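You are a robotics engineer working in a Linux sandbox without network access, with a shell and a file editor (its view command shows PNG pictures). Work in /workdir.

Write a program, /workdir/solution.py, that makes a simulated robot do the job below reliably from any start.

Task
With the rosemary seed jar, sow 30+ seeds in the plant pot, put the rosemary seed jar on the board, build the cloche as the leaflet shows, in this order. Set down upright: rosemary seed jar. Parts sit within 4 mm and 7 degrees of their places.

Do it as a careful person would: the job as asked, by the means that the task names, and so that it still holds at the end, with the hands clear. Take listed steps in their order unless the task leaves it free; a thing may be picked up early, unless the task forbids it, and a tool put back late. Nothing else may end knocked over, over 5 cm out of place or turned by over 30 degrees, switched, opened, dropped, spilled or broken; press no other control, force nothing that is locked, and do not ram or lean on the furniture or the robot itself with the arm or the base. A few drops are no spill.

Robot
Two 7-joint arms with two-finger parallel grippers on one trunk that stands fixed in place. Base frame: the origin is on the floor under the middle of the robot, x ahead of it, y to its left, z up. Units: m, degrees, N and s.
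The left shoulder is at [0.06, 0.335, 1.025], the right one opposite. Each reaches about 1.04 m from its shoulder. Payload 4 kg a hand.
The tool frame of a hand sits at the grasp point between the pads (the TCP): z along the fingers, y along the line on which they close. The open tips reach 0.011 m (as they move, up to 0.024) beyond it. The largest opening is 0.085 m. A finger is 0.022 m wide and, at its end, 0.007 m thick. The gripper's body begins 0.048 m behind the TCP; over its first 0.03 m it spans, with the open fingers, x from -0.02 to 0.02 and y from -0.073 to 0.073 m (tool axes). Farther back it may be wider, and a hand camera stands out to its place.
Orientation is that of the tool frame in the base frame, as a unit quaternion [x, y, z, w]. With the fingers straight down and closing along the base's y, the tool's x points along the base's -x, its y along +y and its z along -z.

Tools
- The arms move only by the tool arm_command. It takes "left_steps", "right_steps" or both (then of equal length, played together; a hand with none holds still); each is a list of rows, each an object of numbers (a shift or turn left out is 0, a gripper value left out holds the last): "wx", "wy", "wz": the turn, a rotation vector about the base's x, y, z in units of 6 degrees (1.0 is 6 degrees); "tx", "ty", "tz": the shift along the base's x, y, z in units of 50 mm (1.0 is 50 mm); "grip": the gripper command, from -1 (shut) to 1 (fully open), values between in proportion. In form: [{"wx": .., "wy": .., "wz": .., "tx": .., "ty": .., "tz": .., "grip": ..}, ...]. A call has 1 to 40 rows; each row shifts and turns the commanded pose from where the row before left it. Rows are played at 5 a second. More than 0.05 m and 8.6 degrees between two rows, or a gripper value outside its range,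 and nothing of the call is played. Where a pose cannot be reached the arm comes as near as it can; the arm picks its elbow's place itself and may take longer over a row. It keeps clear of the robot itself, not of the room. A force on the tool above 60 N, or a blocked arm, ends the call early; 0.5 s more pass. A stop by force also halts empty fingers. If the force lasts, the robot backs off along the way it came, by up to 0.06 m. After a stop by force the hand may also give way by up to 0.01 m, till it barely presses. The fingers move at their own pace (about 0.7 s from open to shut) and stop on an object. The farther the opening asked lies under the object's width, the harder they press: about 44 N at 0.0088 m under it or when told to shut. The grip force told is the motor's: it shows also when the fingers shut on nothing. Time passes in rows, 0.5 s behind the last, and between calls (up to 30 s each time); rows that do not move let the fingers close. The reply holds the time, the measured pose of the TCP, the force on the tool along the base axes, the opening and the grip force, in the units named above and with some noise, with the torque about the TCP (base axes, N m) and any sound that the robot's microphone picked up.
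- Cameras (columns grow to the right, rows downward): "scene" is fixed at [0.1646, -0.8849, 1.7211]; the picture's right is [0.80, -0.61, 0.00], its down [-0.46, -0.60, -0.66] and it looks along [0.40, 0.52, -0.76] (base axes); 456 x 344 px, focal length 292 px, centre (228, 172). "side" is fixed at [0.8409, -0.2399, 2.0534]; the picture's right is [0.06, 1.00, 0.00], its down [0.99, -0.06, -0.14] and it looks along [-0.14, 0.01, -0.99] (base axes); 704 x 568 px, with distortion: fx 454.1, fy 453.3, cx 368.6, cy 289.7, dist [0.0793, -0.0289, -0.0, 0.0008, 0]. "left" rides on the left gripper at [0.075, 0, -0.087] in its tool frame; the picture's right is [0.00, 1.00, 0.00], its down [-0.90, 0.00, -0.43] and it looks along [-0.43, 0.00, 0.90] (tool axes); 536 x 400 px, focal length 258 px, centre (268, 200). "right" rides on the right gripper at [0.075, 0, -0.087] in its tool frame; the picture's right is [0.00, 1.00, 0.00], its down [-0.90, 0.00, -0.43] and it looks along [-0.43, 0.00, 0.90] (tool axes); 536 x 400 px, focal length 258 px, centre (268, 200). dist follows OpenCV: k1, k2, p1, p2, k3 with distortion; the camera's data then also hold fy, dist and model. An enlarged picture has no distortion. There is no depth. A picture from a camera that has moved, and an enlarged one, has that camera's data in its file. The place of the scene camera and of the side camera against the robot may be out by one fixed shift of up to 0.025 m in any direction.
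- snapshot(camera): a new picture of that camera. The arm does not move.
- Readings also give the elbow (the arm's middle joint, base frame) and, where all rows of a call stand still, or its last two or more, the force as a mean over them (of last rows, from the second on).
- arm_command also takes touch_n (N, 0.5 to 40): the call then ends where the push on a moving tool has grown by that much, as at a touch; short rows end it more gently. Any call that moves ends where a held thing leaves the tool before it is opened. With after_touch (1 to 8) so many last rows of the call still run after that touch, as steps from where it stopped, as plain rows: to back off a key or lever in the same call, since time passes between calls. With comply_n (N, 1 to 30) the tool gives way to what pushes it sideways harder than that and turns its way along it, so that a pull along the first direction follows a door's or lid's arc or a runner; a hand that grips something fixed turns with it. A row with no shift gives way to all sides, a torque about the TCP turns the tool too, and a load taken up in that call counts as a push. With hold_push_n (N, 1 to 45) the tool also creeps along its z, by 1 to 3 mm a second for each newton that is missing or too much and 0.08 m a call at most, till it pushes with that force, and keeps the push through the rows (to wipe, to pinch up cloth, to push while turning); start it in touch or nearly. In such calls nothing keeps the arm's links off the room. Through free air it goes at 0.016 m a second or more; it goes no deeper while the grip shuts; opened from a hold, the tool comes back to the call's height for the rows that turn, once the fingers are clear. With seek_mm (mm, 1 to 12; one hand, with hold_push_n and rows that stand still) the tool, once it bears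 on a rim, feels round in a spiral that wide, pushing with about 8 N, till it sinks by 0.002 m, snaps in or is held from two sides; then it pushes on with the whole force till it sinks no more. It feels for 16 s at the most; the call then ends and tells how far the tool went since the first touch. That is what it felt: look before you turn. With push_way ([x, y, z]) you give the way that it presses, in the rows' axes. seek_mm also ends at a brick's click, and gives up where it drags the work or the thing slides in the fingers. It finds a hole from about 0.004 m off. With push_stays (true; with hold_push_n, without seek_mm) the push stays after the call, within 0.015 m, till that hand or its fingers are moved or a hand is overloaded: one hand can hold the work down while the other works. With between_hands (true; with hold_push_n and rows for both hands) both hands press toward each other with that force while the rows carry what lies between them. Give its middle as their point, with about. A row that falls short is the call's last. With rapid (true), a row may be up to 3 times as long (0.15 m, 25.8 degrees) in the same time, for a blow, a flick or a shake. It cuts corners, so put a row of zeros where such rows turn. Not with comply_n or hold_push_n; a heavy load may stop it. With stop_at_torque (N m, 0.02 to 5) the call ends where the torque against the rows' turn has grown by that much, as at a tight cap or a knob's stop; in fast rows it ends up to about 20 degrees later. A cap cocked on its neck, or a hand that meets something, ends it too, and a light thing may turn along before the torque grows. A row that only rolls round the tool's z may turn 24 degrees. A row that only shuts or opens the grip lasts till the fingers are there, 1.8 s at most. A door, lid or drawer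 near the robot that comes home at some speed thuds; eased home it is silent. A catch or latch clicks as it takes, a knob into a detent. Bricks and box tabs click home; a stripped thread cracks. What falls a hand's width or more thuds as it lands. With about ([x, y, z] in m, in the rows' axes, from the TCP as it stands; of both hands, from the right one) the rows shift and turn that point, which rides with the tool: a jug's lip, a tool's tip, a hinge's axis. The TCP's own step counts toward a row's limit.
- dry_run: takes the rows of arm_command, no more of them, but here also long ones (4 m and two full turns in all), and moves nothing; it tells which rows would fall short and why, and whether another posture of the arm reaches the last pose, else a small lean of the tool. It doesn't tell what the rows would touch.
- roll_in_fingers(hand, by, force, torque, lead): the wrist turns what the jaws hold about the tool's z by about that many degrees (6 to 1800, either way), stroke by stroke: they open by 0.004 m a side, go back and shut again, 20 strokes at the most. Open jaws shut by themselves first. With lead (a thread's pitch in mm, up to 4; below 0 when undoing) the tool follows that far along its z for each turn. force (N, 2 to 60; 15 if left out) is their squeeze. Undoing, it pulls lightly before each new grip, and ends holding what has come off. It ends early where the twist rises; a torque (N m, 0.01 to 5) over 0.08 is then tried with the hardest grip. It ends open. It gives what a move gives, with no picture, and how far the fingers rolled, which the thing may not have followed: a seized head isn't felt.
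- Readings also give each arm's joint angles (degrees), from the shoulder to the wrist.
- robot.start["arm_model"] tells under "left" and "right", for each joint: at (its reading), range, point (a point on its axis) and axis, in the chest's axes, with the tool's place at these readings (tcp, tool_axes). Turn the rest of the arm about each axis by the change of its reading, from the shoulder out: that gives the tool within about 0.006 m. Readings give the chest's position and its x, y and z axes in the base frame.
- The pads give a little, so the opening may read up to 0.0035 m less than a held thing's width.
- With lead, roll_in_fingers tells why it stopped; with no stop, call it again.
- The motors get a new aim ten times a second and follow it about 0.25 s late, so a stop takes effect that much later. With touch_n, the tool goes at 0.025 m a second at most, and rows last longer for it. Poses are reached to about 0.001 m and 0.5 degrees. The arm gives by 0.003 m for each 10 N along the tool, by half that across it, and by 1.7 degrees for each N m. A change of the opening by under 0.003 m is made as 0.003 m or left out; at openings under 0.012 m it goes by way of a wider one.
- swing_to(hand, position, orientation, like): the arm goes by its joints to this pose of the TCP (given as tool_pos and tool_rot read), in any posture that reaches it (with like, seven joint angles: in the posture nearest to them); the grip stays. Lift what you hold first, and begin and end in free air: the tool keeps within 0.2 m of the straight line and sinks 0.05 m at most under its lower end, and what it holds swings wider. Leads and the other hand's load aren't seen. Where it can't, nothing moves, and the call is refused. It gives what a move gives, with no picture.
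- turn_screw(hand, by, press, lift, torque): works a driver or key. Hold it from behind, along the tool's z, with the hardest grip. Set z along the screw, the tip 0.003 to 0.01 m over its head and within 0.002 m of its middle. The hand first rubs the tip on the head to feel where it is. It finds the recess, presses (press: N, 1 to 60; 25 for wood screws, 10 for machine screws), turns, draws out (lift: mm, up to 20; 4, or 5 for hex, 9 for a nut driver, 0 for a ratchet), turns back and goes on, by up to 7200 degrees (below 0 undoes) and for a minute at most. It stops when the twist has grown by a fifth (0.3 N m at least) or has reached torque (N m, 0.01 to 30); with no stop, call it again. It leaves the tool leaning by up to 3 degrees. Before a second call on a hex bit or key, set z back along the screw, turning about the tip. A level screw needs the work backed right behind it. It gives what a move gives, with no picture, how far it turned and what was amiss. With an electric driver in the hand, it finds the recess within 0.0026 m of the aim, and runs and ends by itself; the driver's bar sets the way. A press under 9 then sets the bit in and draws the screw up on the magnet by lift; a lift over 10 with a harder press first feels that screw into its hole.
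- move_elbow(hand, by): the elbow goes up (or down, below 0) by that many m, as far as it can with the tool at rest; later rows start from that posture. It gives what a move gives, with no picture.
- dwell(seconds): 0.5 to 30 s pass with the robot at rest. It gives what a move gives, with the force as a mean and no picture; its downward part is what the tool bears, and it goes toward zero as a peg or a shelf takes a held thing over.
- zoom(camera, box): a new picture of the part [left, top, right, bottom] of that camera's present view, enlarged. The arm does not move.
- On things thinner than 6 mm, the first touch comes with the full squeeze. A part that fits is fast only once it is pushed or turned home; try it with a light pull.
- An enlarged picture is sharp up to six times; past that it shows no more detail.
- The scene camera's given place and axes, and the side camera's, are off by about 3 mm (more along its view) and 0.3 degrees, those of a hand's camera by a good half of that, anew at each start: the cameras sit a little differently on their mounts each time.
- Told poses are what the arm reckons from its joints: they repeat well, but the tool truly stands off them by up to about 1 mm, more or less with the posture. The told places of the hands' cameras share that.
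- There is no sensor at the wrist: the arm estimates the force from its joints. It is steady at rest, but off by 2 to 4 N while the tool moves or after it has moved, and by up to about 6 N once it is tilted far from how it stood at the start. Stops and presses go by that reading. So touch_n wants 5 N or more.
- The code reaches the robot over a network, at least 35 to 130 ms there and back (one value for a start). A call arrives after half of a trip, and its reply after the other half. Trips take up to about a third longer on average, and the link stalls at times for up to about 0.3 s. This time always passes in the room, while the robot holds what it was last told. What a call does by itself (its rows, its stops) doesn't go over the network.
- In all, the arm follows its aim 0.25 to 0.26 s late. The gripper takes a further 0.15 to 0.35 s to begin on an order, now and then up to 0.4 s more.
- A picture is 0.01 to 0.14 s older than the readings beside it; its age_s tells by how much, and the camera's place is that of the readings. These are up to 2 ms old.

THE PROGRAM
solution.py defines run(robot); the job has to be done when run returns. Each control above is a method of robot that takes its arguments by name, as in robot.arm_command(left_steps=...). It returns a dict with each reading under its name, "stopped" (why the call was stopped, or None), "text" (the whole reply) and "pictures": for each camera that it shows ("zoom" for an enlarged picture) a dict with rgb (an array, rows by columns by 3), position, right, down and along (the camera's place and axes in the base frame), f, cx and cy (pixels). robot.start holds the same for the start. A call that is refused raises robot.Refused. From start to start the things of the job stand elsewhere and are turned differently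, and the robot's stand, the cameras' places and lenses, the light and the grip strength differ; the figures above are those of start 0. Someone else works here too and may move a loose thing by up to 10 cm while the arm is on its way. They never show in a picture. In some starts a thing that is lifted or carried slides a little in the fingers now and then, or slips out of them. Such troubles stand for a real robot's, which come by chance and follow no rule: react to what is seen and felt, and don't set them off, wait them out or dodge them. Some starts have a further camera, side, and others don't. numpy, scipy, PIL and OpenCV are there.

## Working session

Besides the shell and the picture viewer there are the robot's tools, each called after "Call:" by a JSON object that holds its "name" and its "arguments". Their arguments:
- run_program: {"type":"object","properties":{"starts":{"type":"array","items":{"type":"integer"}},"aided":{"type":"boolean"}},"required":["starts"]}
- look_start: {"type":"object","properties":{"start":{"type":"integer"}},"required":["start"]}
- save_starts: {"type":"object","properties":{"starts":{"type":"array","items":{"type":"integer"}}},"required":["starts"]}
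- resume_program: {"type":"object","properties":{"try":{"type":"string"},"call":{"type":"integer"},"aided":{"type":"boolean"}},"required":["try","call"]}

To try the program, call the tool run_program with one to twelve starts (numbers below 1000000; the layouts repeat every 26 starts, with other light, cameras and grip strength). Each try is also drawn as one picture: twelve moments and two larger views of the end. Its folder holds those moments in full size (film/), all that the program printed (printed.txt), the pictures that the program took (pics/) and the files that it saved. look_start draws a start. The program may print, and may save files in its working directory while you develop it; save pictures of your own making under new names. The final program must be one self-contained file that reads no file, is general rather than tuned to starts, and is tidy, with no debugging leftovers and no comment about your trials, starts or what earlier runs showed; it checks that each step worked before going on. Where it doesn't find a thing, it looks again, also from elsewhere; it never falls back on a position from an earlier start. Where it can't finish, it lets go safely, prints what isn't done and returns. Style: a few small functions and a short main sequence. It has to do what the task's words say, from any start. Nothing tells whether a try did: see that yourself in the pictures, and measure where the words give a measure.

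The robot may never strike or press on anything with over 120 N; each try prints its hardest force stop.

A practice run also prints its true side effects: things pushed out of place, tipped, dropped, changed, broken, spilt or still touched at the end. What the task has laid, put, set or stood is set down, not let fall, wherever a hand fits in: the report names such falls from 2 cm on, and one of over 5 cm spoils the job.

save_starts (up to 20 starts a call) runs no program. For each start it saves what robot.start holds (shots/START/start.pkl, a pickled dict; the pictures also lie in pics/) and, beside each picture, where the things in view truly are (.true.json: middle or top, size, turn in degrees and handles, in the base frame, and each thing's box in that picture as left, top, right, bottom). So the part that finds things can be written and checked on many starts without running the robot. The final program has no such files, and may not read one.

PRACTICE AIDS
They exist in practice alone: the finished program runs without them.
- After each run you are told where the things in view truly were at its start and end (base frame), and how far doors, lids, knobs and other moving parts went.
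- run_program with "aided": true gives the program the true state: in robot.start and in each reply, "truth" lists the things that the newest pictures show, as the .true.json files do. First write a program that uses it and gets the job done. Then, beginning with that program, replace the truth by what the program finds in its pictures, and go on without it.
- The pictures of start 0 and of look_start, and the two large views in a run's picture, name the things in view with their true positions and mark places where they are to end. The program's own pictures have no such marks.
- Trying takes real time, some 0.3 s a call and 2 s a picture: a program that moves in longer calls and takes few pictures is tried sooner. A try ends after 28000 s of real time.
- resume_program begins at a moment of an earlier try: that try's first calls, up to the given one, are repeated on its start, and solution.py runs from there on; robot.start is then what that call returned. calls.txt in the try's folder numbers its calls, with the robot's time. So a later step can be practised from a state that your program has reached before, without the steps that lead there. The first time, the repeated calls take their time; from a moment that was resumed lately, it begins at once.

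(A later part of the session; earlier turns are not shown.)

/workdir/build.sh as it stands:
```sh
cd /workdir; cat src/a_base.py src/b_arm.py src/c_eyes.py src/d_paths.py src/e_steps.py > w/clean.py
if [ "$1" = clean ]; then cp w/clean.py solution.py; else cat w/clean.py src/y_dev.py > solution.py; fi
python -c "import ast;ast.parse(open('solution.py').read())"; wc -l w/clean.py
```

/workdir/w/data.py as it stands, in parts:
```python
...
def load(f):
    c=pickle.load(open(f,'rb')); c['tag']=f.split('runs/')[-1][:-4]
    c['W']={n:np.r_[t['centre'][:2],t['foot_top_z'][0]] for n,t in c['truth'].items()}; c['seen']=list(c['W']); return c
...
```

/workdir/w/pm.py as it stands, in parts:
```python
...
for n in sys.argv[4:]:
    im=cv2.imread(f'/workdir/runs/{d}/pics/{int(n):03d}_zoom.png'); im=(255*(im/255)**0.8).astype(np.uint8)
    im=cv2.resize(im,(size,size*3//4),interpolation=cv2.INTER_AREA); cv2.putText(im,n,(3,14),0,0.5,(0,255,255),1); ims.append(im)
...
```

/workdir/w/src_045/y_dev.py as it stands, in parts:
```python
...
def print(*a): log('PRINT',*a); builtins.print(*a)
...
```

View /workdir/w/o.png

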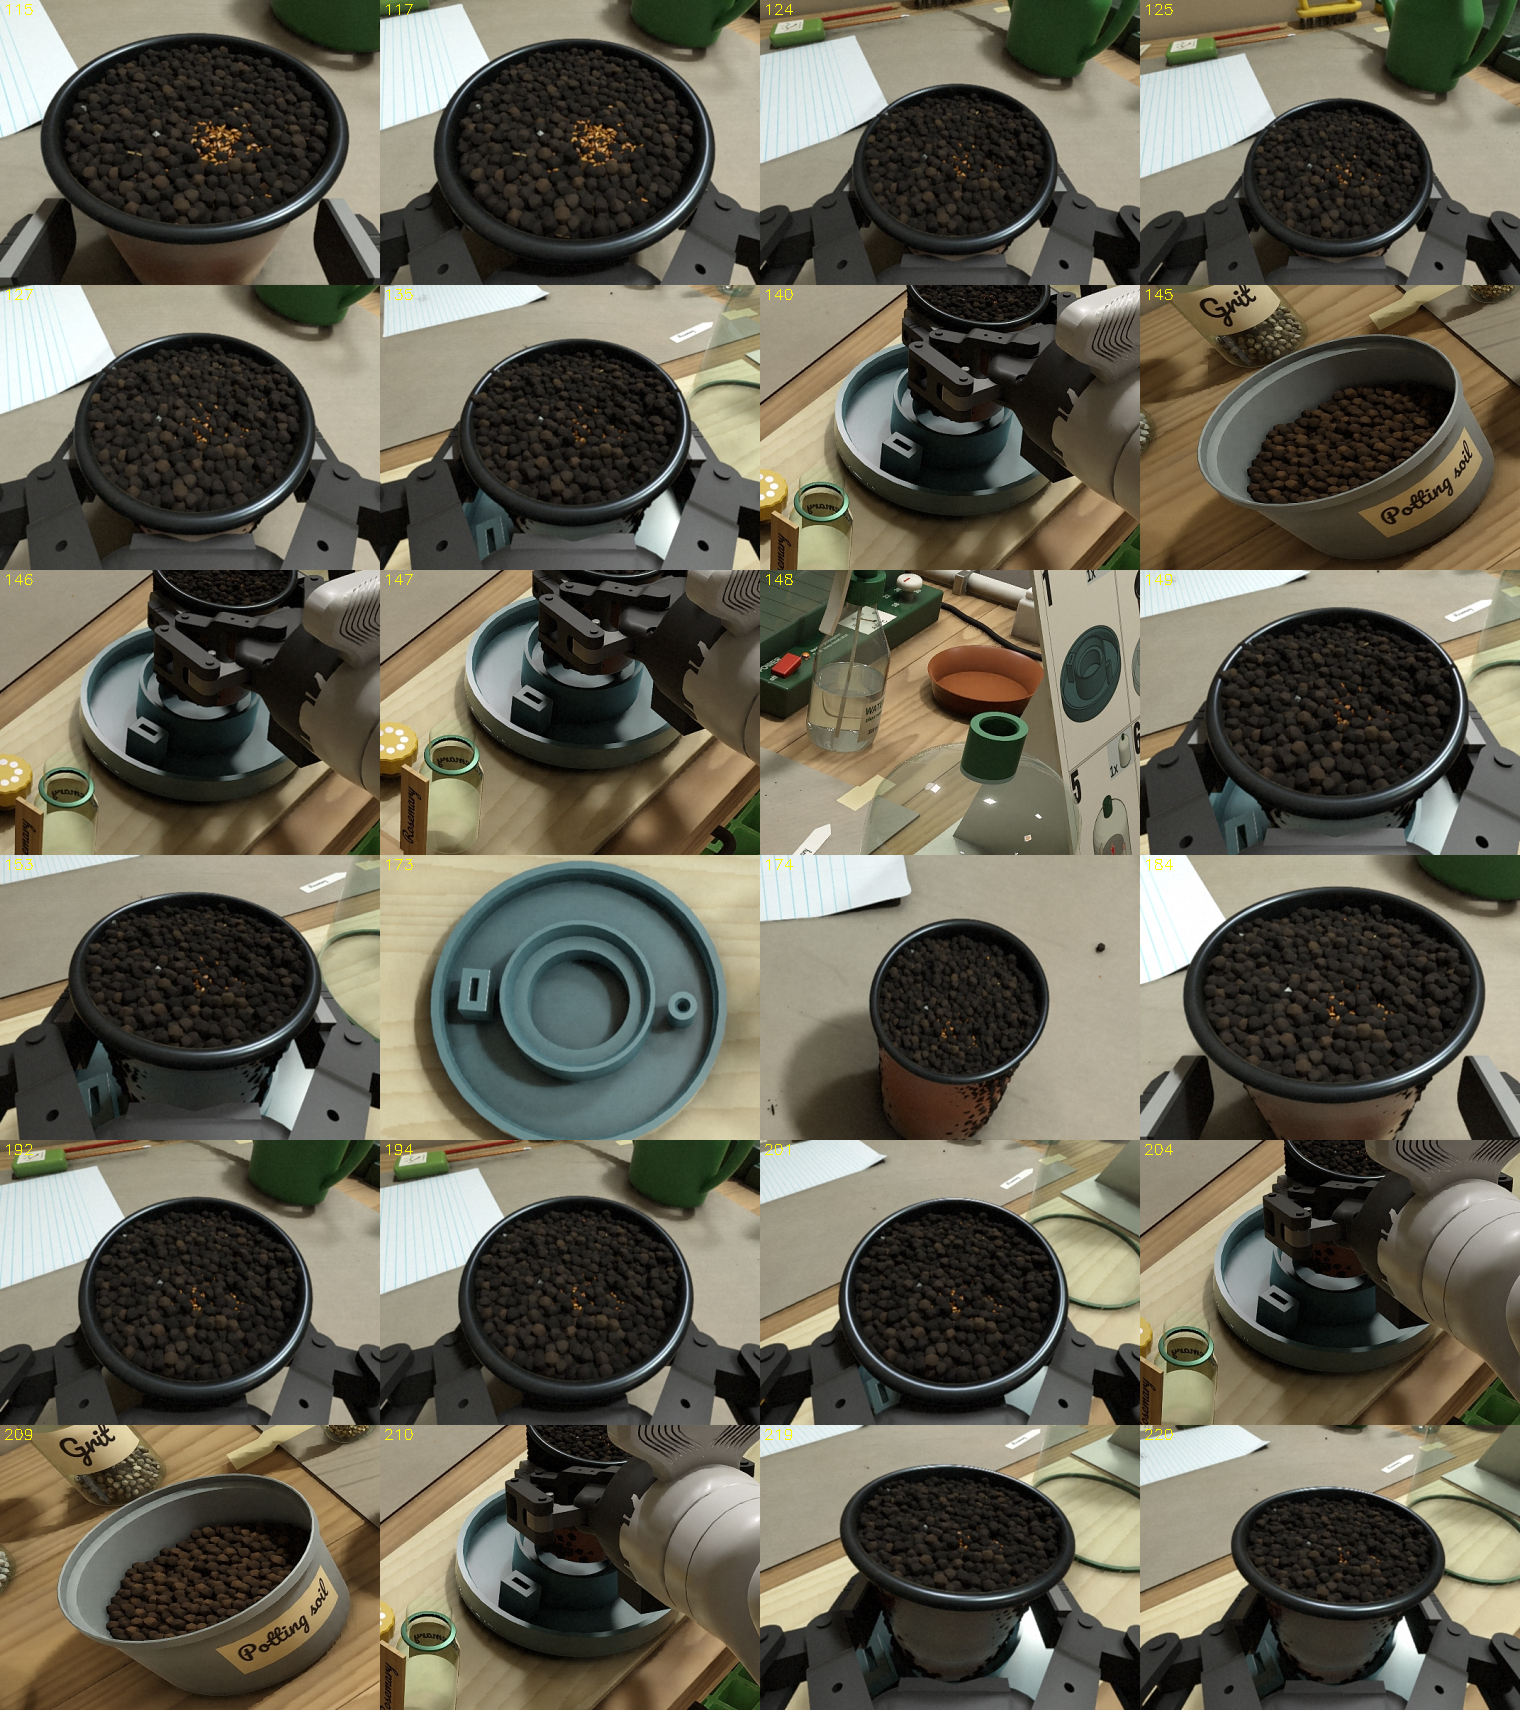

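```bash
cd /workdir; ls runs/046_start111/pics | grep png | sed 's/_zoom.png//' | tr '\n' ' '; echo; awk '{printf "%s:%s ", $1, substr($4,1,1)}' runs/046_start111/calls.txt | cut -c1-1500; cp solution.py w/solution_046.py; sh build.sh
```

```text
000_left.png 000_right.png 000_scene.png 000_side.png 007 008 009 010 011 012 013 014 015 016 018 019 020 024 026 029 031 033 039 045 052 073 077 082 089 092 097 098 102 104 106 108 111 116 124 129 130 131 132 133 134 135 150 151 152 153 154 155 156 160 162 164 166 168 174 181 185 186 187 188 189 190 204 205 206 207 208 209 210 214 216 218 220 223 228 235 240 241 247 251 257 259 261 263 269 273 278 279 288 293 295 297 299 304 309 314 315 323 330 332 334 336 341 346 347 360 367 369 371 373 378 383 384 388 396 
1:a 2:a 3:s 4:s 5:z 6:z 7:z 8:z 9:z 10:z 11:z 12:z 13:z 14:z 15:z 16:z 17:z 18:s 19:a 20:z 21:a 22:z 23:a 24:z 25:a 26:z 27:a 28:z 29:a 30:a 31:d 32:a 33:z 34:a 35:a 36:a 37:z 38:a 39:a 40:a 41:a 42:a 43:z 44:a 45:a 46:a 47:a 48:a 49:a 50:d 51:a 52:a 53:a 54:a 55:a 56:a 57:a 58:a 59:a 60:z 61:a 62:a 63:z 64:a 65:a 66:a 67:z 68:a 69:a 70:a 71:a 72:a 73:z 74:a 75:a 76:z 77:a 78:s 79:z 80:z 81:s 82:a 83:z 84:a 85:z 86:a 87:z 88:a 89:z 90:a 91:z 92:a 93:a 94:d 95:a 96:z 97:a 98:a 99:a 100:a 101:a 102:z 103:a 104:a 105:a 106:a 107:z 108:z 109:z 110:z 111:z 112:z 113:z 114:a 115:a 116:a 117:a 118:a 119:a 120:a 121:a 122:a 123:a 124:s 125:z 126:z 127:z 128:z 129:z 130:z 131:z 132:s 133:a 134:z 135:a 136:z 137:a 138:z 139:a 140:z 141:a 142:z 143:a 144:a 145:d 146:a 147:z 148:a 149:a 150:a 151:a 152:a 153:z 154:a 155:a 156:a 157:z 158:z 159:z 160:z 161:z 162:z 163:a 164:a 165:a 166:a 167:a 168:a 169:a 170:a 171:a 172:a 173:s 174:z 175:z 176:z 177:z 178:z 179:z 180:z 181:s 182:a 183:z 184:a 185:z 186:a 187:z 188:a 189:z 190:a 191:z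 192:a 193:a 194:d 195:a 196:z 197:a 198:a 199:a 200:a 201:a 202:z 203:a 204:a 205:a 206:a 207:z 208:z 209:a 210:a 211:a 212:a 213:a 214:z 215:a 216:a 217:a 218:z 219:a 220:s 221:a 222:a 223:z 224:a 225:z 226:a 227:z 228:a 229:z 230:a 231:a 232:d 233:a 234:z 235:a 236:a 237:a 238:z 239:a 240:a 241:a 242:a 243:z 244:z 245:a 246:a 247:a 248:a 249:a 250:a 251:a 252:z 253:a 254:s 255:a 256:a 257:z 258:a 259:z 260:a 261:z 262:a 263:z 264:a 265:a 266:d 267:a 268:z 
1153 w/clean.py
```

Call:
{"name": "run_program", "arguments": {"starts": [107,111,106], "aided": true}}

```text
start 107: the program ran to its end; ended at 152 s after 89 calls; force stops 0; side effects: rosemary jar was dropped, not set down; rosemary seed jar was let fall 9 cm into its place; picture: runs/047_start107/film.png
truly, at the start (base frame, m): rosemary seed jar middle [0.65, 0.39, 0.843], turned -87.0 degrees; plant pot middle [0.877, -0.103, 0.846], turned -118.0 degrees; board top [0.616, 0.029, 0.808], turned -91.0 degrees; cloche dish middle [0.616, 0.029, 0.826], turned -91.0 degrees; plant stake middle [0.577, 0.263, 0.869], turned -91.0 degrees; stem thermometer middle [0.67, 0.265, 0.869], turned -91.0 degrees; clear dome middle [0.612, -0.166, 0.901], turned -91.0 degrees; vent plug middle [0.67, 0.178, 0.82], turned -91.0 degrees; cloche leaflet middle [0.619, -0.483, 0.933], turned -91.0 degrees; stake holder middle [0.622, 0.264, 0.823], turned -91.0 degrees; cloche board middle [0.616, 0.029, 0.804], turned -91.0 degrees; wooden dibber middle [0.785, 0.351, 0.813], turned 82.0 degrees
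truly, at the end (base frame, m): rosemary seed jar middle [0.689, 0.44, 0.82], turned -38.0 degrees; plant pot middle [0.877, -0.103, 0.846], turned -118.0 degrees; board top [0.616, 0.029, 0.808], turned -91.0 degrees; cloche dish middle [0.616, 0.029, 0.826], turned -91.0 degrees; plant stake middle [0.577, 0.263, 0.869], turned -91.0 degrees; stem thermometer middle [0.67, 0.265, 0.869], turned -91.0 degrees; clear dome middle [0.612, -0.166, 0.901], turned -91.0 degrees; vent plug middle [0.67, 0.178, 0.82], turned -91.0 degrees
truly, parts that move: seed drawer slides from 0 (shut) to 300 (open) mm: 0 at the start, 0 to 0 on the way, 0 at the end; kitchen scale tare button slides from 0 (shut) to 2 (open) mm: -0 at the start, -0 to -0 on the way, -0 at the end
Setback: the jar has slipped.
Stopped: not found standing: jar. Not done: jar, pot, stake, thermometer, dome, plug.

start 111: the program ran to its end; ended at 475 s after 256 calls; force stops 0; side effects: none; picture: runs/047_start111/film.png
truly, at the start (base frame, m): rosemary seed jar middle [0.605, 0.307, 0.843], turned -77.0 degrees; plant pot middle [0.84, -0.025, 0.846], turned 120.0 degrees; board top [0.559, -0.049, 0.808], turned -89.0 degrees; cloche dish middle [0.559, -0.049, 0.826], turned -89.0 degrees; plant stake middle [0.51, 0.183, 0.869], turned -89.0 degrees; stem thermometer middle [0.603, 0.189, 0.869], turned -89.0 degrees; clear dome middle [0.563, -0.244, 0.901], turned -89.0 degrees; vent plug middle [0.607, 0.102, 0.82], turned -89.0 degrees; cloche board middle [0.559, -0.049, 0.804], turned -89.0 degrees; stake holder middle [0.555, 0.186, 0.823], turned -89.0 degrees; label drawer middle [0.621, -0.05, 0.689], slid to 0.0 (shut 0.0, open 0.3); plant label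 middle [0.745, -0.35, 0.804], turned -80.0 degrees
truly, at the end (base frame, m): rosemary seed jar middle [0.495, 0.099, 0.851], turned 15.0 degrees; plant pot middle [0.558, -0.051, 0.878], turned 130.0 degrees; board top [0.559, -0.049, 0.808], turned -89.0 degrees; cloche dish middle [0.559, -0.049, 0.826], turned -89.0 degrees; plant stake middle [0.558, 0.009, 0.872], turned -89.0 degrees; stem thermometer middle [0.562, -0.111, 0.872], turned -131.0 degrees; clear dome middle [0.559, -0.049, 0.908], turned -65.0 degrees; vent plug middle [0.559, -0.049, 1.001], turned -101.0 degrees; cloche board middle [0.559, -0.049, 0.804], turned -89.0 degrees; stake holder middle [0.555, 0.186, 0.823], turned -89.0 degrees; cloche leaflet middle [0.563, -0.631, 0.933], turned -87.0 degrees
truly, parts that move: label drawer slides from 0 (shut) to 300 (open) mm: 0 at the start, 0 to 0 on the way, 0 at the end; seed drawer slides from 0 (shut) to 300 (open) mm: 0 at the start, 0 to 0 on the way, 0 at the end; kitchen scale tare button slides from 0 (shut) to 2 (open) mm: -0 at the start, -0 to -0 on the way, -0 at the end; mister nozzle turns from 0 (shut) to 90 (open) degrees: 90 at the start, 90 to 90 on the way, 90 at the end; mister trigger turns from 0 (shut) to 20 (open) degrees: -0 at the start, -0 to -0 on the way, -0 at the end
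Done: the seeds are sown, the jar is on the board and the cloche is built.

start 106: the program ran to its end; ended at 487 s after 269 calls; force stops 0; side effects: none; picture: runs/047_start106/film.png
truly, at the start (base frame, m): rosemary seed jar middle [0.68, 0.309, 0.843], turned -92.0 degrees; plant pot middle [0.893, -0.04, 0.846], turned 154.0 degrees; board top [0.665, -0.085, 0.81], turned 95.0 degrees; cloche dish middle [0.665, -0.085, 0.828], turned 95.0 degrees; plant stake middle [0.73, -0.318, 0.872], turned 95.0 degrees; stem thermometer middle [0.637, -0.325, 0.871], turned 95.0 degrees; clear dome middle [0.647, 0.109, 0.903], turned 95.0 degrees; vent plug middle [0.628, -0.239, 0.822], turned 95.0 degrees; cloche board middle [0.665, -0.085, 0.806], turned 95.0 degrees; stake holder middle [0.685, -0.319, 0.825], turned 95.0 degrees
truly, at the end (base frame, m): rosemary seed jar middle [0.698, -0.231, 0.853], turned -128.0 degrees; plant pot middle [0.666, -0.084, 0.879], turned 166.0 degrees; board top [0.665, -0.085, 0.81], turned 95.0 degrees; cloche dish middle [0.665, -0.085, 0.828], turned 95.0 degrees; plant stake middle [0.669, -0.143, 0.874], turned 95.0 degrees; stem thermometer middle [0.662, -0.025, 0.874], turned 143.0 degrees; clear dome middle [0.664, -0.085, 0.91], turned 95.0 degrees; vent plug middle [0.663, -0.085, 1.003], turned 95.0 degrees; cloche board middle [0.665, -0.085, 0.806], turned 95.0 degrees; stake holder middle [0.685, -0.32, 0.825], turned 95.0 degrees; plant label middle [0.796, -0.299, 0.804], turned -82.0 degrees
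truly, parts that move: seed drawer slides from 0 (shut) to 300 (open) mm: 0 at the start, 0 to 0 on the way, 0 at the end; label drawer slides from 0 (shut) to 300 (open) mm: 0 at the start, 0 to 0 on the way, 0 at the end; mister nozzle turns from 0 (shut) to 90 (open) degrees: 90 at the start, 90 to 90 on the way, 90 at the end; mister trigger turns from 0 (shut) to 20 (open) degrees: -0 at the start, -0 to -0 on the way, -0 at the end; cloth drawer slides from 0 (shut) to 300 (open) mm: 0 at the start, 0 to 0 on the way, 0 at the end; propagator switch turns from -12 (shut) to 12 (open) degrees: -12 at the start, -12 to -12 on the way, -12 at the end
Done: the seeds are sown, the jar is on the board and the cloche is built.
```

```bash
cd /workdir; cat runs/047_start107/log.txt | cut -c1-220; sed -n 28,56p runs/047_start107/calls.txt | tr '\n' ';'
```

```text
   13 c4 begin ('right', 'y0 l36', ['l0', 'r0', 'l1'])
   13 c9   see 002_dish 0.75 0.69 d [1.1 1.6 0.0] err [1.1 2.6 0.0] 
   13 c10   see 003_sockets 0.73 d [-0.1 -0.3 0.0] err [1.0 2.3 0.0] dyaw -0.4 
   13 c11   see 004_board 0.73 d [0.0 0.2 0.0] err [1.1 2.8 0.0] dyaw -0.4 
   13 c12   NOT 005_thermometer 0.48 0.00 d [2.2 -6.5 0.0] err [-204.5 -375.7 1.0] tilt 1.9/4 
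   13 c13   see 006_thermometer 0.66 1.00 d [-0.1 1.0 0.0] err [2.8 5.6 1.0] tilt 0.9/4 
   13 c14   see 007_holder 0.54 d [-5.7 -4.8 0.0]  
   13 c15   see 008_dome 0.59 0.68 d [0.1 -1.7 0.0] err [0.1 2.3 0.0] 
   13 c16   see 009_plug 0.58 1.00 d [2.7 2.5 0.0] err [0.7 2.5 0.0] 
   13 c17   see 010_jar-from-afar 0.70 0.73 d [1.8 1.6 0.0] err [-0.2 1.6 3.0] 
   13 c18   see 011_pot 0.86 1.00 d [1.4 -1.9 0.0] err [0.4 3.1 0.0] 
   55 c20 begin ('left', 'y-36 l70', ['l13', 'r87', 'r1'])
   56 c22   see 012_jar 0.63 0.96 d [1.0 0.3 0.0] err [0.8 1.9 3.0] 
   60 c24   see 013_jar 0.68 0.91 d [0.2 -2.5 -3.8] err [1.0 -0.5 -0.8] 
   62 c26   see 014_jar 0.69 0.91 d [-0.2 -0.2 -0.1] err [0.8 -0.8 -0.9] 
   64 c28   see 015_jar 0.67 0.90 d [-0.4 0.1 0.0] err [0.5 -0.6 -0.9] 
   65 c30   see 016_jar 0.66 0.84 d [0.1 0.1 0.4] err [0.5 -0.5 -0.6] 
   71 c35   see 017_held-jar 0.66 0.86 d [-0.4 0.7 0.2] err [0.3 -1.0 -0.4] tilt 0.3/0 w 38.9 f 18.4
   74 c36 stop: stopped in row 10 (left hand): the held thing left the tool; F [0.6, -3.1, 1.3] w 0.034 []
   75 c37 PRINT Setback: the jar has slipped.
  101 c42 begin ('right', 'y0 l36', ['l0', 'r0', 'l1'])
  101 c47   see 019_pot 0.87 1.00 d [0.4 -1.9 0.0] err [-0.6 3.1 0.0] 
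  101 c48   NOT 020_jar-from-afar 0.26 0.74 d [5.8 3.1 0.0] err [-79.2 -406.9 7.4] 
  101 c49   NOT 021_jar-from-afar 0.31 0.00 d [-0.3 2.2 0.0] err [-33.3 -271.8 7.4] 
  101 c50   NOT 022_jar-from-afar 0.18 1.00 d [-1.6 0.2 0.0] err [309.4 -953.8 7.4] 
  101 c51   NOT 023_jar-from-afar 0.26 0.71 d [2.6 0.5 0.0] err [-82.4 -349.5 7.4] 
  121 c53 begin ('left', 'y0 l36', ['l2', 'r2', 'r1'])
  121 c58   NOT 025_jar-from-afar 0.20 0.90 d [-2.9 -4.8 0.0] err [-75.9 -410.8 7.4] 
  121 c59   NOT 026_jar-from-afar 0.22 0.96 d [0.0 -1.3 0.0] err [271.0 -955.3 7.4] 
  121 c60   NOT 027_jar-from-afar 0.29 0.00 d [-0.6 -1.2 0.0] err [-21.6 -271.2 7.4] 
  121 c61   NOT 028_jar-from-afar 0.22 0.00 d [2.7 -1.0 0.0] err [-206.3 -455.0 7.4] 
  128 c62 begin ('left', 'y0 l36', ['l0', 'r1'])
  128 c67   NOT 030_jar-from-afar 0.19 0.89 d [-3.9 -0.8 0.0] err [-96.9 -410.8 7.4] 
  128 c68   NOT 031_jar-from-afar 0.21 0.84 d [-3.7 1.3 0.0] err [-92.7 -348.7 7.4] 
  128 c69   NOT 032_jar-from-afar 0.35 0.44 d [-4.0 3.0 0.0] err [-1.0 -655.0 7.4] 
  128 c70   NOT 033_jar-from-afar 0.28 0.00 d [0.2 -1.3 0.0] err [-36.8 -271.3 7.4] 
  133 c71 begin ('left', 'y0 l36', ['l0', 'rinf'])
  133 c76   NOT 035_jar-from-afar 0.21 0.04 d [-3.3 1.2 0.0] err [-88.3 -392.8 7.4] 
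  133 c77   NOT 036_jar-from-afar 0.28 0.00 d [0.9 1.7 0.0] err [-28.1 -256.3 7.4] 
  133 c78   NOT 037_jar-from-afar 0.20 0.00 d [0.2 -3.1 0.0] err [-216.8 -81.1 7.4] 
  133 c79   NOT 038_jar-from-afar 0.37 0.53 d [0.0 2.5 0.0] err [-45.0 -719.5 7.4] 
  150 c81 begin ('right', 'y0 l36', ['linf', 'r0', 'l1'])
  150 c86   NOT 040_jar-from-afar 0.34 0.00 d [-0.1 0.1 0.0] err [-29.1 -285.9 7.4] 
  150 c87   NOT 041_jar-from-afar 0.23 0.98 d [2.2 0.7 0.0] err [301.2 -897.3 7.4] 
  150 c88   NOT 042_jar-from-afar 0.17 0.00 d [0.5 1.1 0.0] err [-268.5 -624.9 7.4] 
  150 c89   NOT 043_jar-from-afar 0.20 0.37 d [-1.9 -2.5 0.0] err [-54.9 -592.5 7.4] 
  150 c89 PRINT Stopped: not found standing: jar. Not done: jar, pot, stake, thermometer, dome, plug.
  150 c89 END pot [261.0 -132.0] z -32 tilt 0
  150 c89 END stake [-40.0 175.5] z -3 tilt 2
  150 c89 END thermometer [55.0 294.5] z -4 tilt 4
  150 c89 END dome [-4.0 -195.0] z -7 tilt 0
  150 c89 END plug [54.0 149.0] z -181 tilt 0
28 63.6 s zoom;29 65.3 s arm_command;30 65.4 s zoom;31 66.5 s arm_command;32 68.0 s arm_command;33 69.4 s dwell;34 70.7 s arm_command;35 70.8 s zoom;36 73.8 s arm_command;37 75.0 s dwell;38 76.6 s arm_command;39 79.3 s arm_command;40 81.7 s arm_command;41 93.4 s swing_to;42 100.6 s swing_to;43 100.6 s zoom;44 100.7 s zoom;45 100.7 s zoom;46 100.8 s zoom;47 101.8 s zoom;48 103.2 s zoom;49 103.6 s zoom;50 104.0 s zoom;51 104.5 s zoom;52 112.2 s swing_to;53 121.4 s swing_to;54 121.5 s zoom;55 121.5 s zoom;56 121.6 s zoom;
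```

View /workdir/runs/047_start107/film.png

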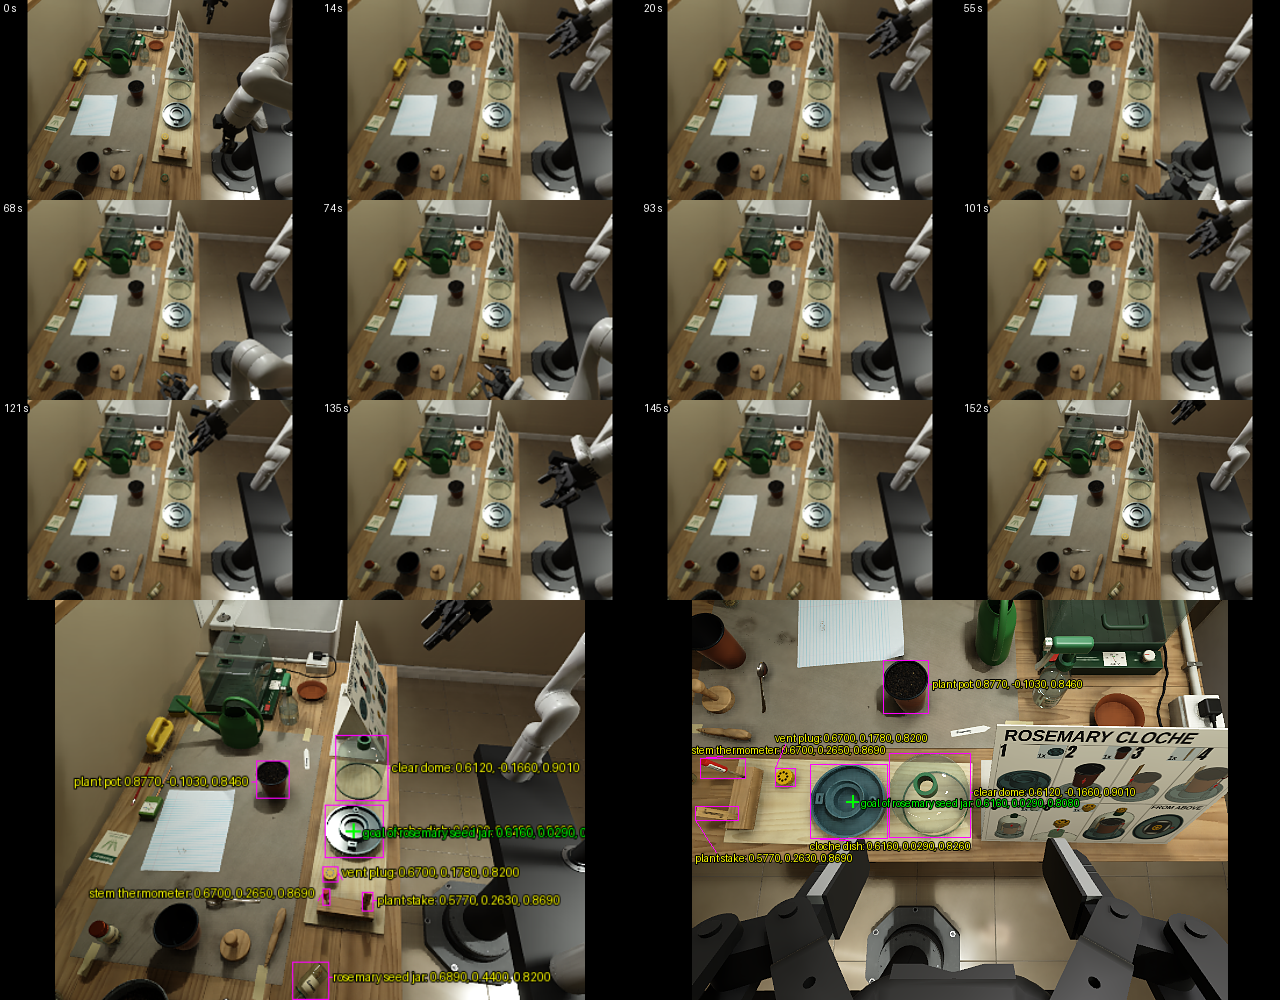

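```bash
cd /workdir; for d in runs/0[3-4]*_start*; do [ -f $d/log.txt ] || continue; f=$(grep -m1 "held-jar" $d/log.txt | sed 's/.* w //'); s=$(grep -c "held thing left" $d/log.txt); p=$(grep -m1 "held-pot" $d/log.txt | sed 's/.* w //'); [ -n "$f" ] && echo "${d##*/} jar $f pot $p slips $s $(grep 'has slipped' $d/log.txt | awk '{print $6}' | tr '\n' ',')"; done | sort -k5 -n | awk '{print}' | cut -c1-100 | (head -25; echo ...; tail -12)
```

```text
034_start76 jar 39.7 f 15.9 pot 77.1 f 1.6 slips 1 
033_start73 jar 39.6 f 16.1 pot 77.8 f 3.9 slips 1 dome,
045_start97 jar 38.4 f 16.5 pot 77.5 f 5.6 slips 0 
034_start80 jar 38.4 f 16.6 pot 78.0 f 4.7 slips 0 
035_start86 jar 39.2 f 16.7 pot 77.6 f 3.5 slips 0 
035_start87 jar 38.3 f 16.7 pot 77.2 f 3.5 slips 0 
033_start80 jar 38.4 f 16.9 pot  slips 0 
035_start83 jar 39.3 f 17.0 pot 77.6 f 3.2 slips 1 
034_start74 jar 39.2 f 17.1 pot 77.6 f 3.8 slips 0 
035_start85 jar 39.6 f 17.4 pot 77.5 f 3.7 slips 0 
047_start106 jar 38.4 f 17.5 pot 77.6 f 3.2 slips 0 
035_start88 jar 38.9 f 17.9 pot 77.5 f 3.8 slips 0 
035_start79 jar 39.6 f 18.0 pot 79.6 f 9.0 slips 0 
045_start101 jar 39.6 f 18.0 pot 77.6 f 3.3 slips 0 
045_start102 jar 39.6 f 18.0 pot 77.5 f 4.2 slips 0 
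045_start79 jar 39.6 f 18.0 pot 77.5 f 3.6 slips 0 
033_start69 jar 39.1 f 18.3 pot 77.5 f 3.4 slips 2 stake,
035_start84 jar 39.7 f 18.3 pot 78.1 f 4.3 slips 0 
047_start107 jar 38.9 f 18.4 pot  slips 1 jar,
035_start91 jar 38.7 f 18.7 pot 77.7 f 4.4 slips 1 
035_start92 jar 38.5 f 18.7 pot 78.1 f 3.8 slips 0 
034_start77 jar 38.3 f 18.9 pot 77.5 f 3.6 slips 1 
035_start82 jar 39.1 f 18.9 pot 78.0 f 3.7 slips 0 
045_start91 jar 38.7 f 19.2 pot 77.7 f 4.5 slips 0 
033_start77 jar 38.3 f 19.4 pot 77.5 f 3.5 slips 0 
...
```

```bash
cd /workdir; grep -B1 -A2 "held thing left" runs/0[2-4]*_start*/log.txt | grep -v '^--' | sed 's/runs.//; s/.log.txt//; s/stopped in //; s/the held thing left the tool/LEFT/' | cut -c1-150 | grep -A2 -B1 LEFT | grep -E "LEFT|PRINT|held" | grep -v pot | tail -90
```

```text
020_start27:  162 c94 stop: row 1 (left hand): LEFT;  F [0.1, -1.9, 2.9] w 0.0851 []
020_start27:  166 c96 stop: row 3 (left hand): LEFT;  F [1.3, -1.5, 0.0] w 0.0773 []
020_start28:  180 c98 stop: row 1 (right hand): LEFT; F [0.4, -0.9, -0.7] w 0.0852 []
020_start28:  233 c139 stop: row 5 (right hand): LEFT; F [-0.1, 0.3, 2.6] w 0.0 []
020_start28-  234 c141   see 047_held-stake 0.77(0.55) d [-3.2 -1.9 0.0] err [-3.9 2.6 30.9] dyaw -0.6 tilt 1.8/3 w 0.0
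020_start28-  236 c143   see 048_held-stake 0.83(0.63) d [-5.6 0.6 0.0] err [-5.9 1.9 41.7] dyaw -0.2 tilt 4.6/3 w 0.0
020_start29:  209 c121 stop: row 9 (right hand): LEFT; F [2.2, -3.5, 2.0] w 0.076 []
020_start30:  189 c102 stop: row 12 (right hand): LEFT F [0.8, 1.6, -1.2] w 0.0776 []
020_start33-  224 c132   see 040_held-stake 0.93(0.86) d [0.1 -0.5 0.0] err [0.8 0.1 0.1] dyaw 0.2 tilt 0.0/0 w 3.3
020_start33:  225 c133 stop: row 4 (right hand): LEFT; F [-2.3, -0.1, -0.2] w 0.0 ['head pan, tilt: [-0.8, 46.0]']
020_start33-  227 c135   see 041_held-stake 0.41(0.33) d [-1.0 3.2 0.0] err [0.4 -1.6 91.4] dyaw 0.3 tilt 1.6/4 w 0.0
020_start33-  232 c139   see 042_held-stake 0.41(0.21) d [5.3 -3.1 0.0] err [52.9 -174.9 123.2] dyaw 0.5 tilt 2.9/4 w 0.0
020_start37:  196 c112 stop: row 13 (left hand): LEFT; F [4.3, -3.5, 4.0] w 0.0772 []
021_start39:  204 c129 stop: row 14 (left hand): LEFT; F [1.3, -1.6, 6.0] w 0.0772 []
021_start40:  172 c99 stop: row 1 (left hand): LEFT;  F [-2.2, 0.3, 5.5] w 0.0833 []
021_start42:  168 c121 stop: row 13 (left hand): LEFT; F [-0.4, 0.9, 0.1] w 0.0772 []
021_start43:  197 c119 stop: row 12 (right hand): LEFT F [-1.3, 0.4, 0.1] w 0.0771 []
021_start43:  235 c139 stop: row 5 (left hand): LEFT;  F [-1.5, -1.3, -1.3] w 0.0 []
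021_start43-  236 c140 PRINT Setback: the stake is not in the fingers.
021_start43-  236 c140 PRINT the stake is not in the fingers
021_start44:  166 c95 stop: row 1 (right hand): LEFT; F [-0.5, -1.9, 0.6] w 0.0775 []
021_start45:  192 c120 stop: row 14 (right hand): LEFT F [-0.8, -2.9, 2.7] w 0.0776 []
021_start46:  180 c113 stop: row 13 (left hand): LEFT; F [1.3, 1.7, 3.2] w 0.0772 []
021_start47:  151 c98 stop: row 1 (right hand): LEFT; F [-1.9, 4.0, -4.4] w 0.0775 []
021_start48:  234 c140 stop: row 5 (right hand): LEFT; F [1.3, -0.2, 1.0] w 0.0 []
021_start48-  236 c141 PRINT Setback: the stake is not in the fingers.
021_start48-  236 c141 PRINT the stake is not in the fingers
021_start48:  284 c168 stop: row 6 (left hand): LEFT;  F [-0.7, 0.2, 0.0] w 0.0 []
021_start48-  286 c169 PRINT Setback: the stake is not in the fingers.
021_start48-  286 c169 PRINT the stake is not in the fingers
021_start49:  221 c160 stop: row 13 (left hand): LEFT; F [-0.7, -1.3, 3.6] w 0.0772 []
022_start44:  167 c95 stop: row 2 (left hand): LEFT;  F [3.5, 0.1, -0.5] w 0.0768 []
022_start46:  187 c112 stop: row 13 (left hand): LEFT; F [1.7, 1.3, 4.0] w 0.0772 []
022_start47:  164 c98 stop: row 1 (right hand): LEFT; F [-1.2, 4.9, -4.0] w 0.0775 []
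022_start49:  194 c118 stop: row 13 (left hand): LEFT; F [0.5, -2.4, 5.0] w 0.0767 []
022_start51:  193 c119 stop: row 14 (right hand): LEFT F [0.1, 0.0, 3.5] w 0.0775 []
022_start52:  197 c118 stop: row 13 (right hand): LEFT F [-0.2, 1.6, 1.1] w 0.0772 []
022_start53:  177 c109 stop: row 13 (left hand): LEFT; F [-0.9, 2.4, 0.5] w 0.0768 []
022_start54:  188 c122 stop: row 13 (left hand): LEFT; F [-0.4, -0.2, 5.1] w 0.0773 []
022_start55:  185 c96 stop: row 1 (right hand): LEFT; F [1.0, -0.6, 3.0] w 0.0853 []
022_start55:  187 c98 stop: row 1 (right hand): LEFT; F [-0.7, -1.0, 3.5] w 0.0809 []
022_start55-  357 c208   see 064_held-dome 0.48 0.61 d [0.3 -1.1 -0.0] err [0.1 -1.4 0.3] tilt 0.3/0 w 37.7
022_start55:  359 c209 stop: row 5 (right hand): LEFT; F [-0.9, -0.5, 2.3] w 0.0275 []
022_start55-  361 c210 PRINT Setback: the dome has slipped.
023_start23:   81 c60 stop: row 4 (left hand): LEFT;  F [1.0, -0.4, 3.7] w 0.0789 []
024_start47:  186 c117 stop: row 13 (right hand): LEFT F [-0.4, 5.4, 1.9] w 0.076 []
024_start56:  184 c96 stop: row 1 (right hand): LEFT; F [-1.6, -1.8, -5.3] w 0.0752 []
024_start56:  248 c142 stop: row 5 (left hand): LEFT;  F [-0.7, 0.1, -2.8] w 0.0 []
024_start56-  250 c143 PRINT Setback: the stake has slipped.
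026_start53:   46 c32 stop: row 1 (left hand): LEFT;  F [-2.2, 2.1, -3.0] w 0.0752 []
026_start56:   44 c32 stop: row 1 (right hand): LEFT; F [-1.0, -1.7, -7.2] w 0.0752 []
026_start63:   64 c34 stop: row 3 (right hand): LEFT; F [-0.6, -0.8, 2.2] w 0.073 ['heard: crack']
027_start68:  358 c216 stop: row 13 (right hand): LEFT F [-0.6, 2.3, -0.1] w 0.0768 []
027_start69-  366 c205 PRINT Setback: the dish was moved.
027_start69:  381 c209 stop: row 17 (right hand): LEFT F [-0.9, -0.3, 3.7] w 0.0772 []
027_start69:  413 c234 stop: row 1 (right hand): LEFT; F [-1.6, 0.1, 1.1] w 0.0772 []
027_start70:  264 c142 stop: row 3 (left hand): LEFT;  F [1.0, 1.0, -0.5] w 0.0736 []
027_start71:  643 c356 stop: row 5 (left hand): LEFT;  F [-0.1, 0.0, 0.2] w 0.0 []
027_start71-  645 c357 PRINT Setback: the thermometer has slipped.
027_start71-  854 c454   see 134_held-dome 0.31 0.39 d [-3.6 3.7 -1.3] err [-2.5 3.0 13.9] tilt 1.3/0 w 37.6
027_start71:  857 c455 stop: row 8 (right hand): LEFT; F [1.1, -2.2, -1.0] w 0.0276 []
027_start71-  858 c456 PRINT Setback: the dome has slipped.
027_start72:  362 c199 stop: row 13 (left hand): LEFT; F [-1.4, 2.2, -0.2] w 0.0773 []
030_start69:   53 c28 stop: row 1 (right hand): LEFT; F [0.3, -0.2, 0.3] w 0.0772 []
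030_start69:  109 c71 stop: row 3 (right hand): LEFT; F [-1.7, -1.3, 0.1] w 0.0768 []
030_start69:  163 c111 stop: row 1 (right hand): LEFT; F [1.7, -0.4, -1.5] w 0.0768 []
030_start72:  182 c119 stop: row 12 (left hand): LEFT; F [0.8, 4.0, 0.8] w 0.0781 []
033_start69:  394 c193 stop: row 19 (right hand): LEFT F [-1.3, 0.9, -0.5] w 0.0775 []
033_start69:  435 c214 stop: row 6 (left hand): LEFT;  F [1.6, -1.8, 0.7] w 0.0 []
033_start69-  436 c215 PRINT Setback: the stake has slipped.
033_start73-  744 c399   see 117_held-dome 0.48 0.54 d [-0.5 -0.2 0.5] err [-1.3 -1.1 0.6] tilt 0.1/0 w 36.7 f 27.8
033_start73:  746 c400 stop: row 4 (left hand): LEFT;  F [1.2, 0.0, 0.8] w 0.0263 []
033_start73-  747 c401 PRINT Setback: the dome has slipped.
034_start75:  230 c127 stop: row 19 (left hand): LEFT; F [-1.3, -0.5, 3.4] w 0.0775 []
034_start76:  220 c99 stop: row 1 (right hand): LEFT; F [3.4, 2.3, -0.5] w 0.0771 []
034_start77:  220 c115 stop: row 19 (right hand): LEFT F [3.2, 3.9, -0.1] w 0.0775 []
035_start83:  238 c115 stop: row 19 (left hand): LEFT; F [1.2, -1.4, 1.6] w 0.0776 []
035_start89:  216 c117 stop: row 18 (left hand): LEFT; F [-0.3, -1.3, 2.2] w 0.0776 []
035_start91:  219 c116 stop: row 20 (left hand): LEFT; F [-0.7, 0.2, 3.2] w 0.0777 []
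036_start68:   66 c31 stop: row 1 (right hand): LEFT; F [1.5, 0.1, -0.3] w 0.0773 []
036_start69:   52 c28 stop: row 1 (right hand): LEFT; F [-1.9, 0.0, 2.2] w 0.0744 []
037_start74:   65 c32 stop: row 1 (right hand): LEFT; F [-0.8, 2.0, -2.4] w 0.0768 []
045_start93:  207 c93 stop: row 1 (right hand): LEFT; F [-0.9, 1.7, 0.1] w 0.0851 []
045_start94-  310 c144   see 045_held-stake 0.85 1.00 d [-0.1 1.0 0.0] err [0.4 0.6 0.2] dyaw 0.3 tilt 0.5/0 w 3.1 f 30.2
045_start94:  312 c145 stop: row 7 (left hand): LEFT;  F [-0.4, -1.6, -1.7] w 0.0 []
045_start94-  314 c146 PRINT Setback: the stake has slipped.
045_start98:  212 c96 stop: row 1 (right hand): LEFT; F [0.7, -1.6, -3.2] w 0.0773 []
047_start107-   71 c35   see 017_held-jar 0.66 0.86 d [-0.4 0.7 0.2] err [0.3 -1.0 -0.4] tilt 0.3/0 w 38.9 f 18.4
047_start107:   74 c36 stop: row 10 (left hand): LEFT; F [0.6, -3.1, 1.3] w 0.034 []
047_start107-   75 c37 PRINT Setback: the jar has slipped.
```

```bash
cd /workdir; cat > solution.py <<'E'
import cv2, numpy as np
from scipy.spatial.transform import Rotation as Rot
def run(robot):
    for cam in ('right','left'):
        r=robot.snapshot(camera=cam)
        for t in r.get('truth') or []:
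            if t['name'] in ('plant pot','cloche dish'): print(cam,t['name'],t.get('centre'),t.get('foot_top_z'),'tilt',t.get('tilt'),'yaw',t.get('yaw'))
    print(r['right_tool_pos'],Rot.from_quat(r['right_tool_rot']).as_euler('ZYZ',degrees=True).round(1),r['right_width'],r['right_finger_force'],r['right_wrist_force'])
E
python - <<'E'
import json,glob
for n in (117,124,125,127,135,149,153,184,192,194,201,214,219,220):
    j=json.load(open(f'/workdir/runs/046_start107/pics/{n:03d}_zoom.json')); print(n,{k:j[k] for k in j if k in('position','along','f')})
E
```

```text
117 {'position': [0.8229, -0.0797, 0.9487], 'along': [0.6401, -0.2771, -0.7166], 'f': 328.7}
124 {'position': [0.822, -0.0791, 0.9674], 'along': [0.6457, -0.2819, -0.7096], 'f': 307.2}
125 {'position': [0.822, -0.0791, 0.9674], 'along': [0.6458, -0.2819, -0.7096], 'f': 285.1}
127 {'position': [0.822, -0.0791, 0.9674], 'along': [0.6458, -0.2819, -0.7096], 'f': 362.1}
135 {'position': [0.55, 0.0588, 1.0174], 'along': [0.6977, -0.3095, -0.6462], 'f': 362.1}
149 {'position': [0.54, 0.0622, 1.0077], 'along': [0.7447, -0.3195, -0.586], 'f': 410.4}
153 {'position': [0.5454, 0.0612, 0.9928], 'along': [0.7254, -0.3209, -0.609], 'f': 389.6}
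184 {'position': [0.7856, -0.0583, 0.9592], 'along': [0.6403, -0.2845, -0.7135], 'f': 511.0}
192 {'position': [0.8137, -0.0705, 0.959], 'along': [0.6406, -0.284, -0.7135], 'f': 308.0}
194 {'position': [0.8139, -0.0703, 0.9668], 'along': [0.6405, -0.2838, -0.7136], 'f': 310.9}
201 {'position': [0.5532, 0.0661, 1.0106], 'along': [0.5489, -0.3957, -0.7363], 'f': 311.8}
214 {'position': [0.5556, 0.0673, 1.0081], 'along': [0.5233, -0.3921, -0.7565], 'f': 315.6}
219 {'position': [0.5501, 0.0686, 0.9841], 'along': [0.5472, -0.3996, -0.7354], 'f': 324.6}
220 {'position': [0.5501, 0.0686, 0.984], 'along': [0.5472, -0.3994, -0.7355], 'f': 294.9}
```

Call:
{"name": "resume_program", "arguments": {"try": "046_start107", "call": 106, "aided": true}}

```text
start 107: the program crashed; ended at 206 s after 2 calls; force stops 0; side effects: pot is still touched; picture: runs/048_start107/film.png
truly, at the start (base frame, m): rosemary seed jar middle [0.65, 0.39, 0.843], turned -87.0 degrees; plant pot middle [0.877, -0.103, 0.846], turned -118.0 degrees; board top [0.616, 0.029, 0.808], turned -91.0 degrees; cloche dish middle [0.616, 0.029, 0.826], turned -91.0 degrees; plant stake middle [0.577, 0.263, 0.869], turned -91.0 degrees; stem thermometer middle [0.67, 0.265, 0.869], turned -91.0 degrees; clear dome middle [0.612, -0.166, 0.901], turned -91.0 degrees; vent plug middle [0.67, 0.178, 0.82], turned -91.0 degrees; cloche leaflet middle [0.619, -0.483, 0.933], turned -91.0 degrees; stake holder middle [0.622, 0.264, 0.823], turned -91.0 degrees; cloche board middle [0.616, 0.029, 0.804], turned -91.0 degrees; wooden dibber middle [0.785, 0.351, 0.813], turned 82.0 degrees
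truly, at the end (base frame, m): rosemary seed jar middle [0.601, 0.198, 0.851], turned 12.0 degrees; plant pot middle [0.875, -0.101, 0.85], turned -119.0 degrees; board top [0.616, 0.029, 0.808], turned -91.0 degrees; cloche dish middle [0.616, 0.029, 0.826], turned -91.0 degrees; plant stake middle [0.577, 0.263, 0.869], turned -91.0 degrees; stem thermometer middle [0.67, 0.265, 0.869], turned -91.0 degrees; clear dome middle [0.612, -0.166, 0.901], turned -91.0 degrees; vent plug middle [0.67, 0.178, 0.82], turned -91.0 degrees; plant label middle [0.795, -0.25, 0.804], turned -80.0 degrees; watering can middle [1.09, -0.31, 0.897], turned 180.0 degrees; lined paper middle [1.092, 0.07, 0.804]; cloche board middle [0.616, 0.029, 0.804], turned -91.0 degrees; mister trigger middle [0.888, -0.396, 0.933], turned to -0.0 degrees (shut 0.0, open 20.0); mister nozzle middle [0.888, -0.388, 0.974], turned to 90.0 degrees (shut 0.0, open 90.0); label drawer middle [0.671, 0.05, 0.689], slid to 0.0 (shut 0.0, open 0.3); plant mister middle [0.888, -0.44, 0.868], turned -90.0 degrees
truly, parts that move: seed drawer slides from 0 (shut) to 300 (open) mm: 0 at the start, 0 to 0 on the way, 0 at the end; kitchen scale tare button slides from 0 (shut) to 2 (open) mm: -0 at the start, -0 to -0 on the way, -0 at the end; mister nozzle turns from 0 (shut) to 90 (open) degrees: 90 at the start, 90 to 90 on the way, 90 at the end; mister trigger turns from 0 (shut) to 20 (open) degrees: -0 at the start, -0 to -0 on the way, -0 at the end; label drawer slides from 0 (shut) to 300 (open) mm: 0 at the start, 0 to 0 on the way, 0 at the end
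right plant pot [0.875, -0.101, 0.85] [0.8, 0.9] tilt 8 yaw -119.0
right cloche dish [0.616, 0.029, 0.826] [0.808, 0.845] tilt 0 yaw -91.0
left plant pot [0.875, -0.101, 0.85] [0.8, 0.9] tilt 8 yaw -119.0
left cloche dish [0.616, 0.029, 0.826] [0.808, 0.845] tilt 0 yaw -91.0
Traceback (most recent call last):
  File "solution.py", line 8, in run
    print(r['right_tool_pos'],Rot.from_quat(r['right_tool_rot']).as_euler('ZYZ',degrees=True).round(1),r['right_width'],r['right_finger_force'],r['right_wrist_force'])
          ~^^^^^^^^^^^^^^^^^^
KeyError: 'right_tool_pos'
```

Call:
{"name": "resume_program", "arguments": {"try": "046_start107", "call": 127, "aided": true}}

```text
start 107: the program crashed; ended at 240 s after 2 calls; force stops 0; side effects: pot is still touched; picture: runs/049_start107/film.png
truly, at the start (base frame, m): rosemary seed jar middle [0.65, 0.39, 0.843], turned -87.0 degrees; plant pot middle [0.877, -0.103, 0.846], turned -118.0 degrees; board top [0.616, 0.029, 0.808], turned -91.0 degrees; cloche dish middle [0.616, 0.029, 0.826], turned -91.0 degrees; plant stake middle [0.577, 0.263, 0.869], turned -91.0 degrees; stem thermometer middle [0.67, 0.265, 0.869], turned -91.0 degrees; clear dome middle [0.612, -0.166, 0.901], turned -91.0 degrees; vent plug middle [0.67, 0.178, 0.82], turned -91.0 degrees; cloche leaflet middle [0.619, -0.483, 0.933], turned -91.0 degrees; stake holder middle [0.622, 0.264, 0.823], turned -91.0 degrees; cloche board middle [0.616, 0.029, 0.804], turned -91.0 degrees; wooden dibber middle [0.785, 0.351, 0.813], turned 82.0 degrees
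truly, at the end (base frame, m): rosemary seed jar middle [0.601, 0.198, 0.851], turned 12.0 degrees; plant pot middle [0.612, 0.033, 0.896], turned -121.0 degrees; board top [0.616, 0.029, 0.808], turned -91.0 degrees; cloche dish middle [0.616, 0.029, 0.826], turned -91.0 degrees; plant stake middle [0.577, 0.263, 0.869], turned -91.0 degrees; stem thermometer middle [0.67, 0.265, 0.869], turned -91.0 degrees; clear dome middle [0.612, -0.166, 0.901], turned -91.0 degrees; vent plug middle [0.67, 0.178, 0.82], turned -91.0 degrees; cloche board middle [0.616, 0.029, 0.804], turned -91.0 degrees; label drawer middle [0.671, 0.05, 0.689], slid to 0.0 (shut 0.0, open 0.3); stake holder middle [0.622, 0.264, 0.823], turned -91.0 degrees; plant label middle [0.795, -0.25, 0.804], turned -80.0 degrees; wooden dibber middle [0.785, 0.351, 0.813], turned 82.0 degrees; teaspoon middle [0.91, 0.275, 0.81], turned 7.0 degrees; soil tamper middle [0.875, 0.38, 0.839], turned -90.0 degrees
truly, parts that move: mister trigger turns from 0 (shut) to 20 (open) degrees: -0 at the start, -0 to -0 on the way, -0 at the end; mister nozzle turns from 0 (shut) to 90 (open) degrees: 90 at the start, 90 to 90 on the way, 90 at the end; label drawer slides from 0 (shut) to 300 (open) mm: 0 at the start, 0 to 0 on the way, 0 at the end
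right plant pot [0.612, 0.033, 0.896] [0.851, 0.94] tilt 2 yaw -121.0
right cloche dish [0.616, 0.029, 0.826] [0.808, 0.845] tilt 0 yaw -91.0
left plant pot [0.612, 0.033, 0.896] [0.851, 0.94] tilt 2 yaw -121.0
left cloche dish [0.616, 0.029, 0.826] [0.808, 0.845] tilt 0 yaw -91.0
Traceback (most recent call last):
  File "solution.py", line 8, in run
    print(r['right_tool_pos'],Rot.from_quat(r['right_tool_rot']).as_euler('ZYZ',degrees=True).round(1),r['right_width'],r['right_finger_force'],r['right_wrist_force'])
          ~^^^^^^^^^^^^^^^^^^
KeyError: 'right_tool_pos'
```

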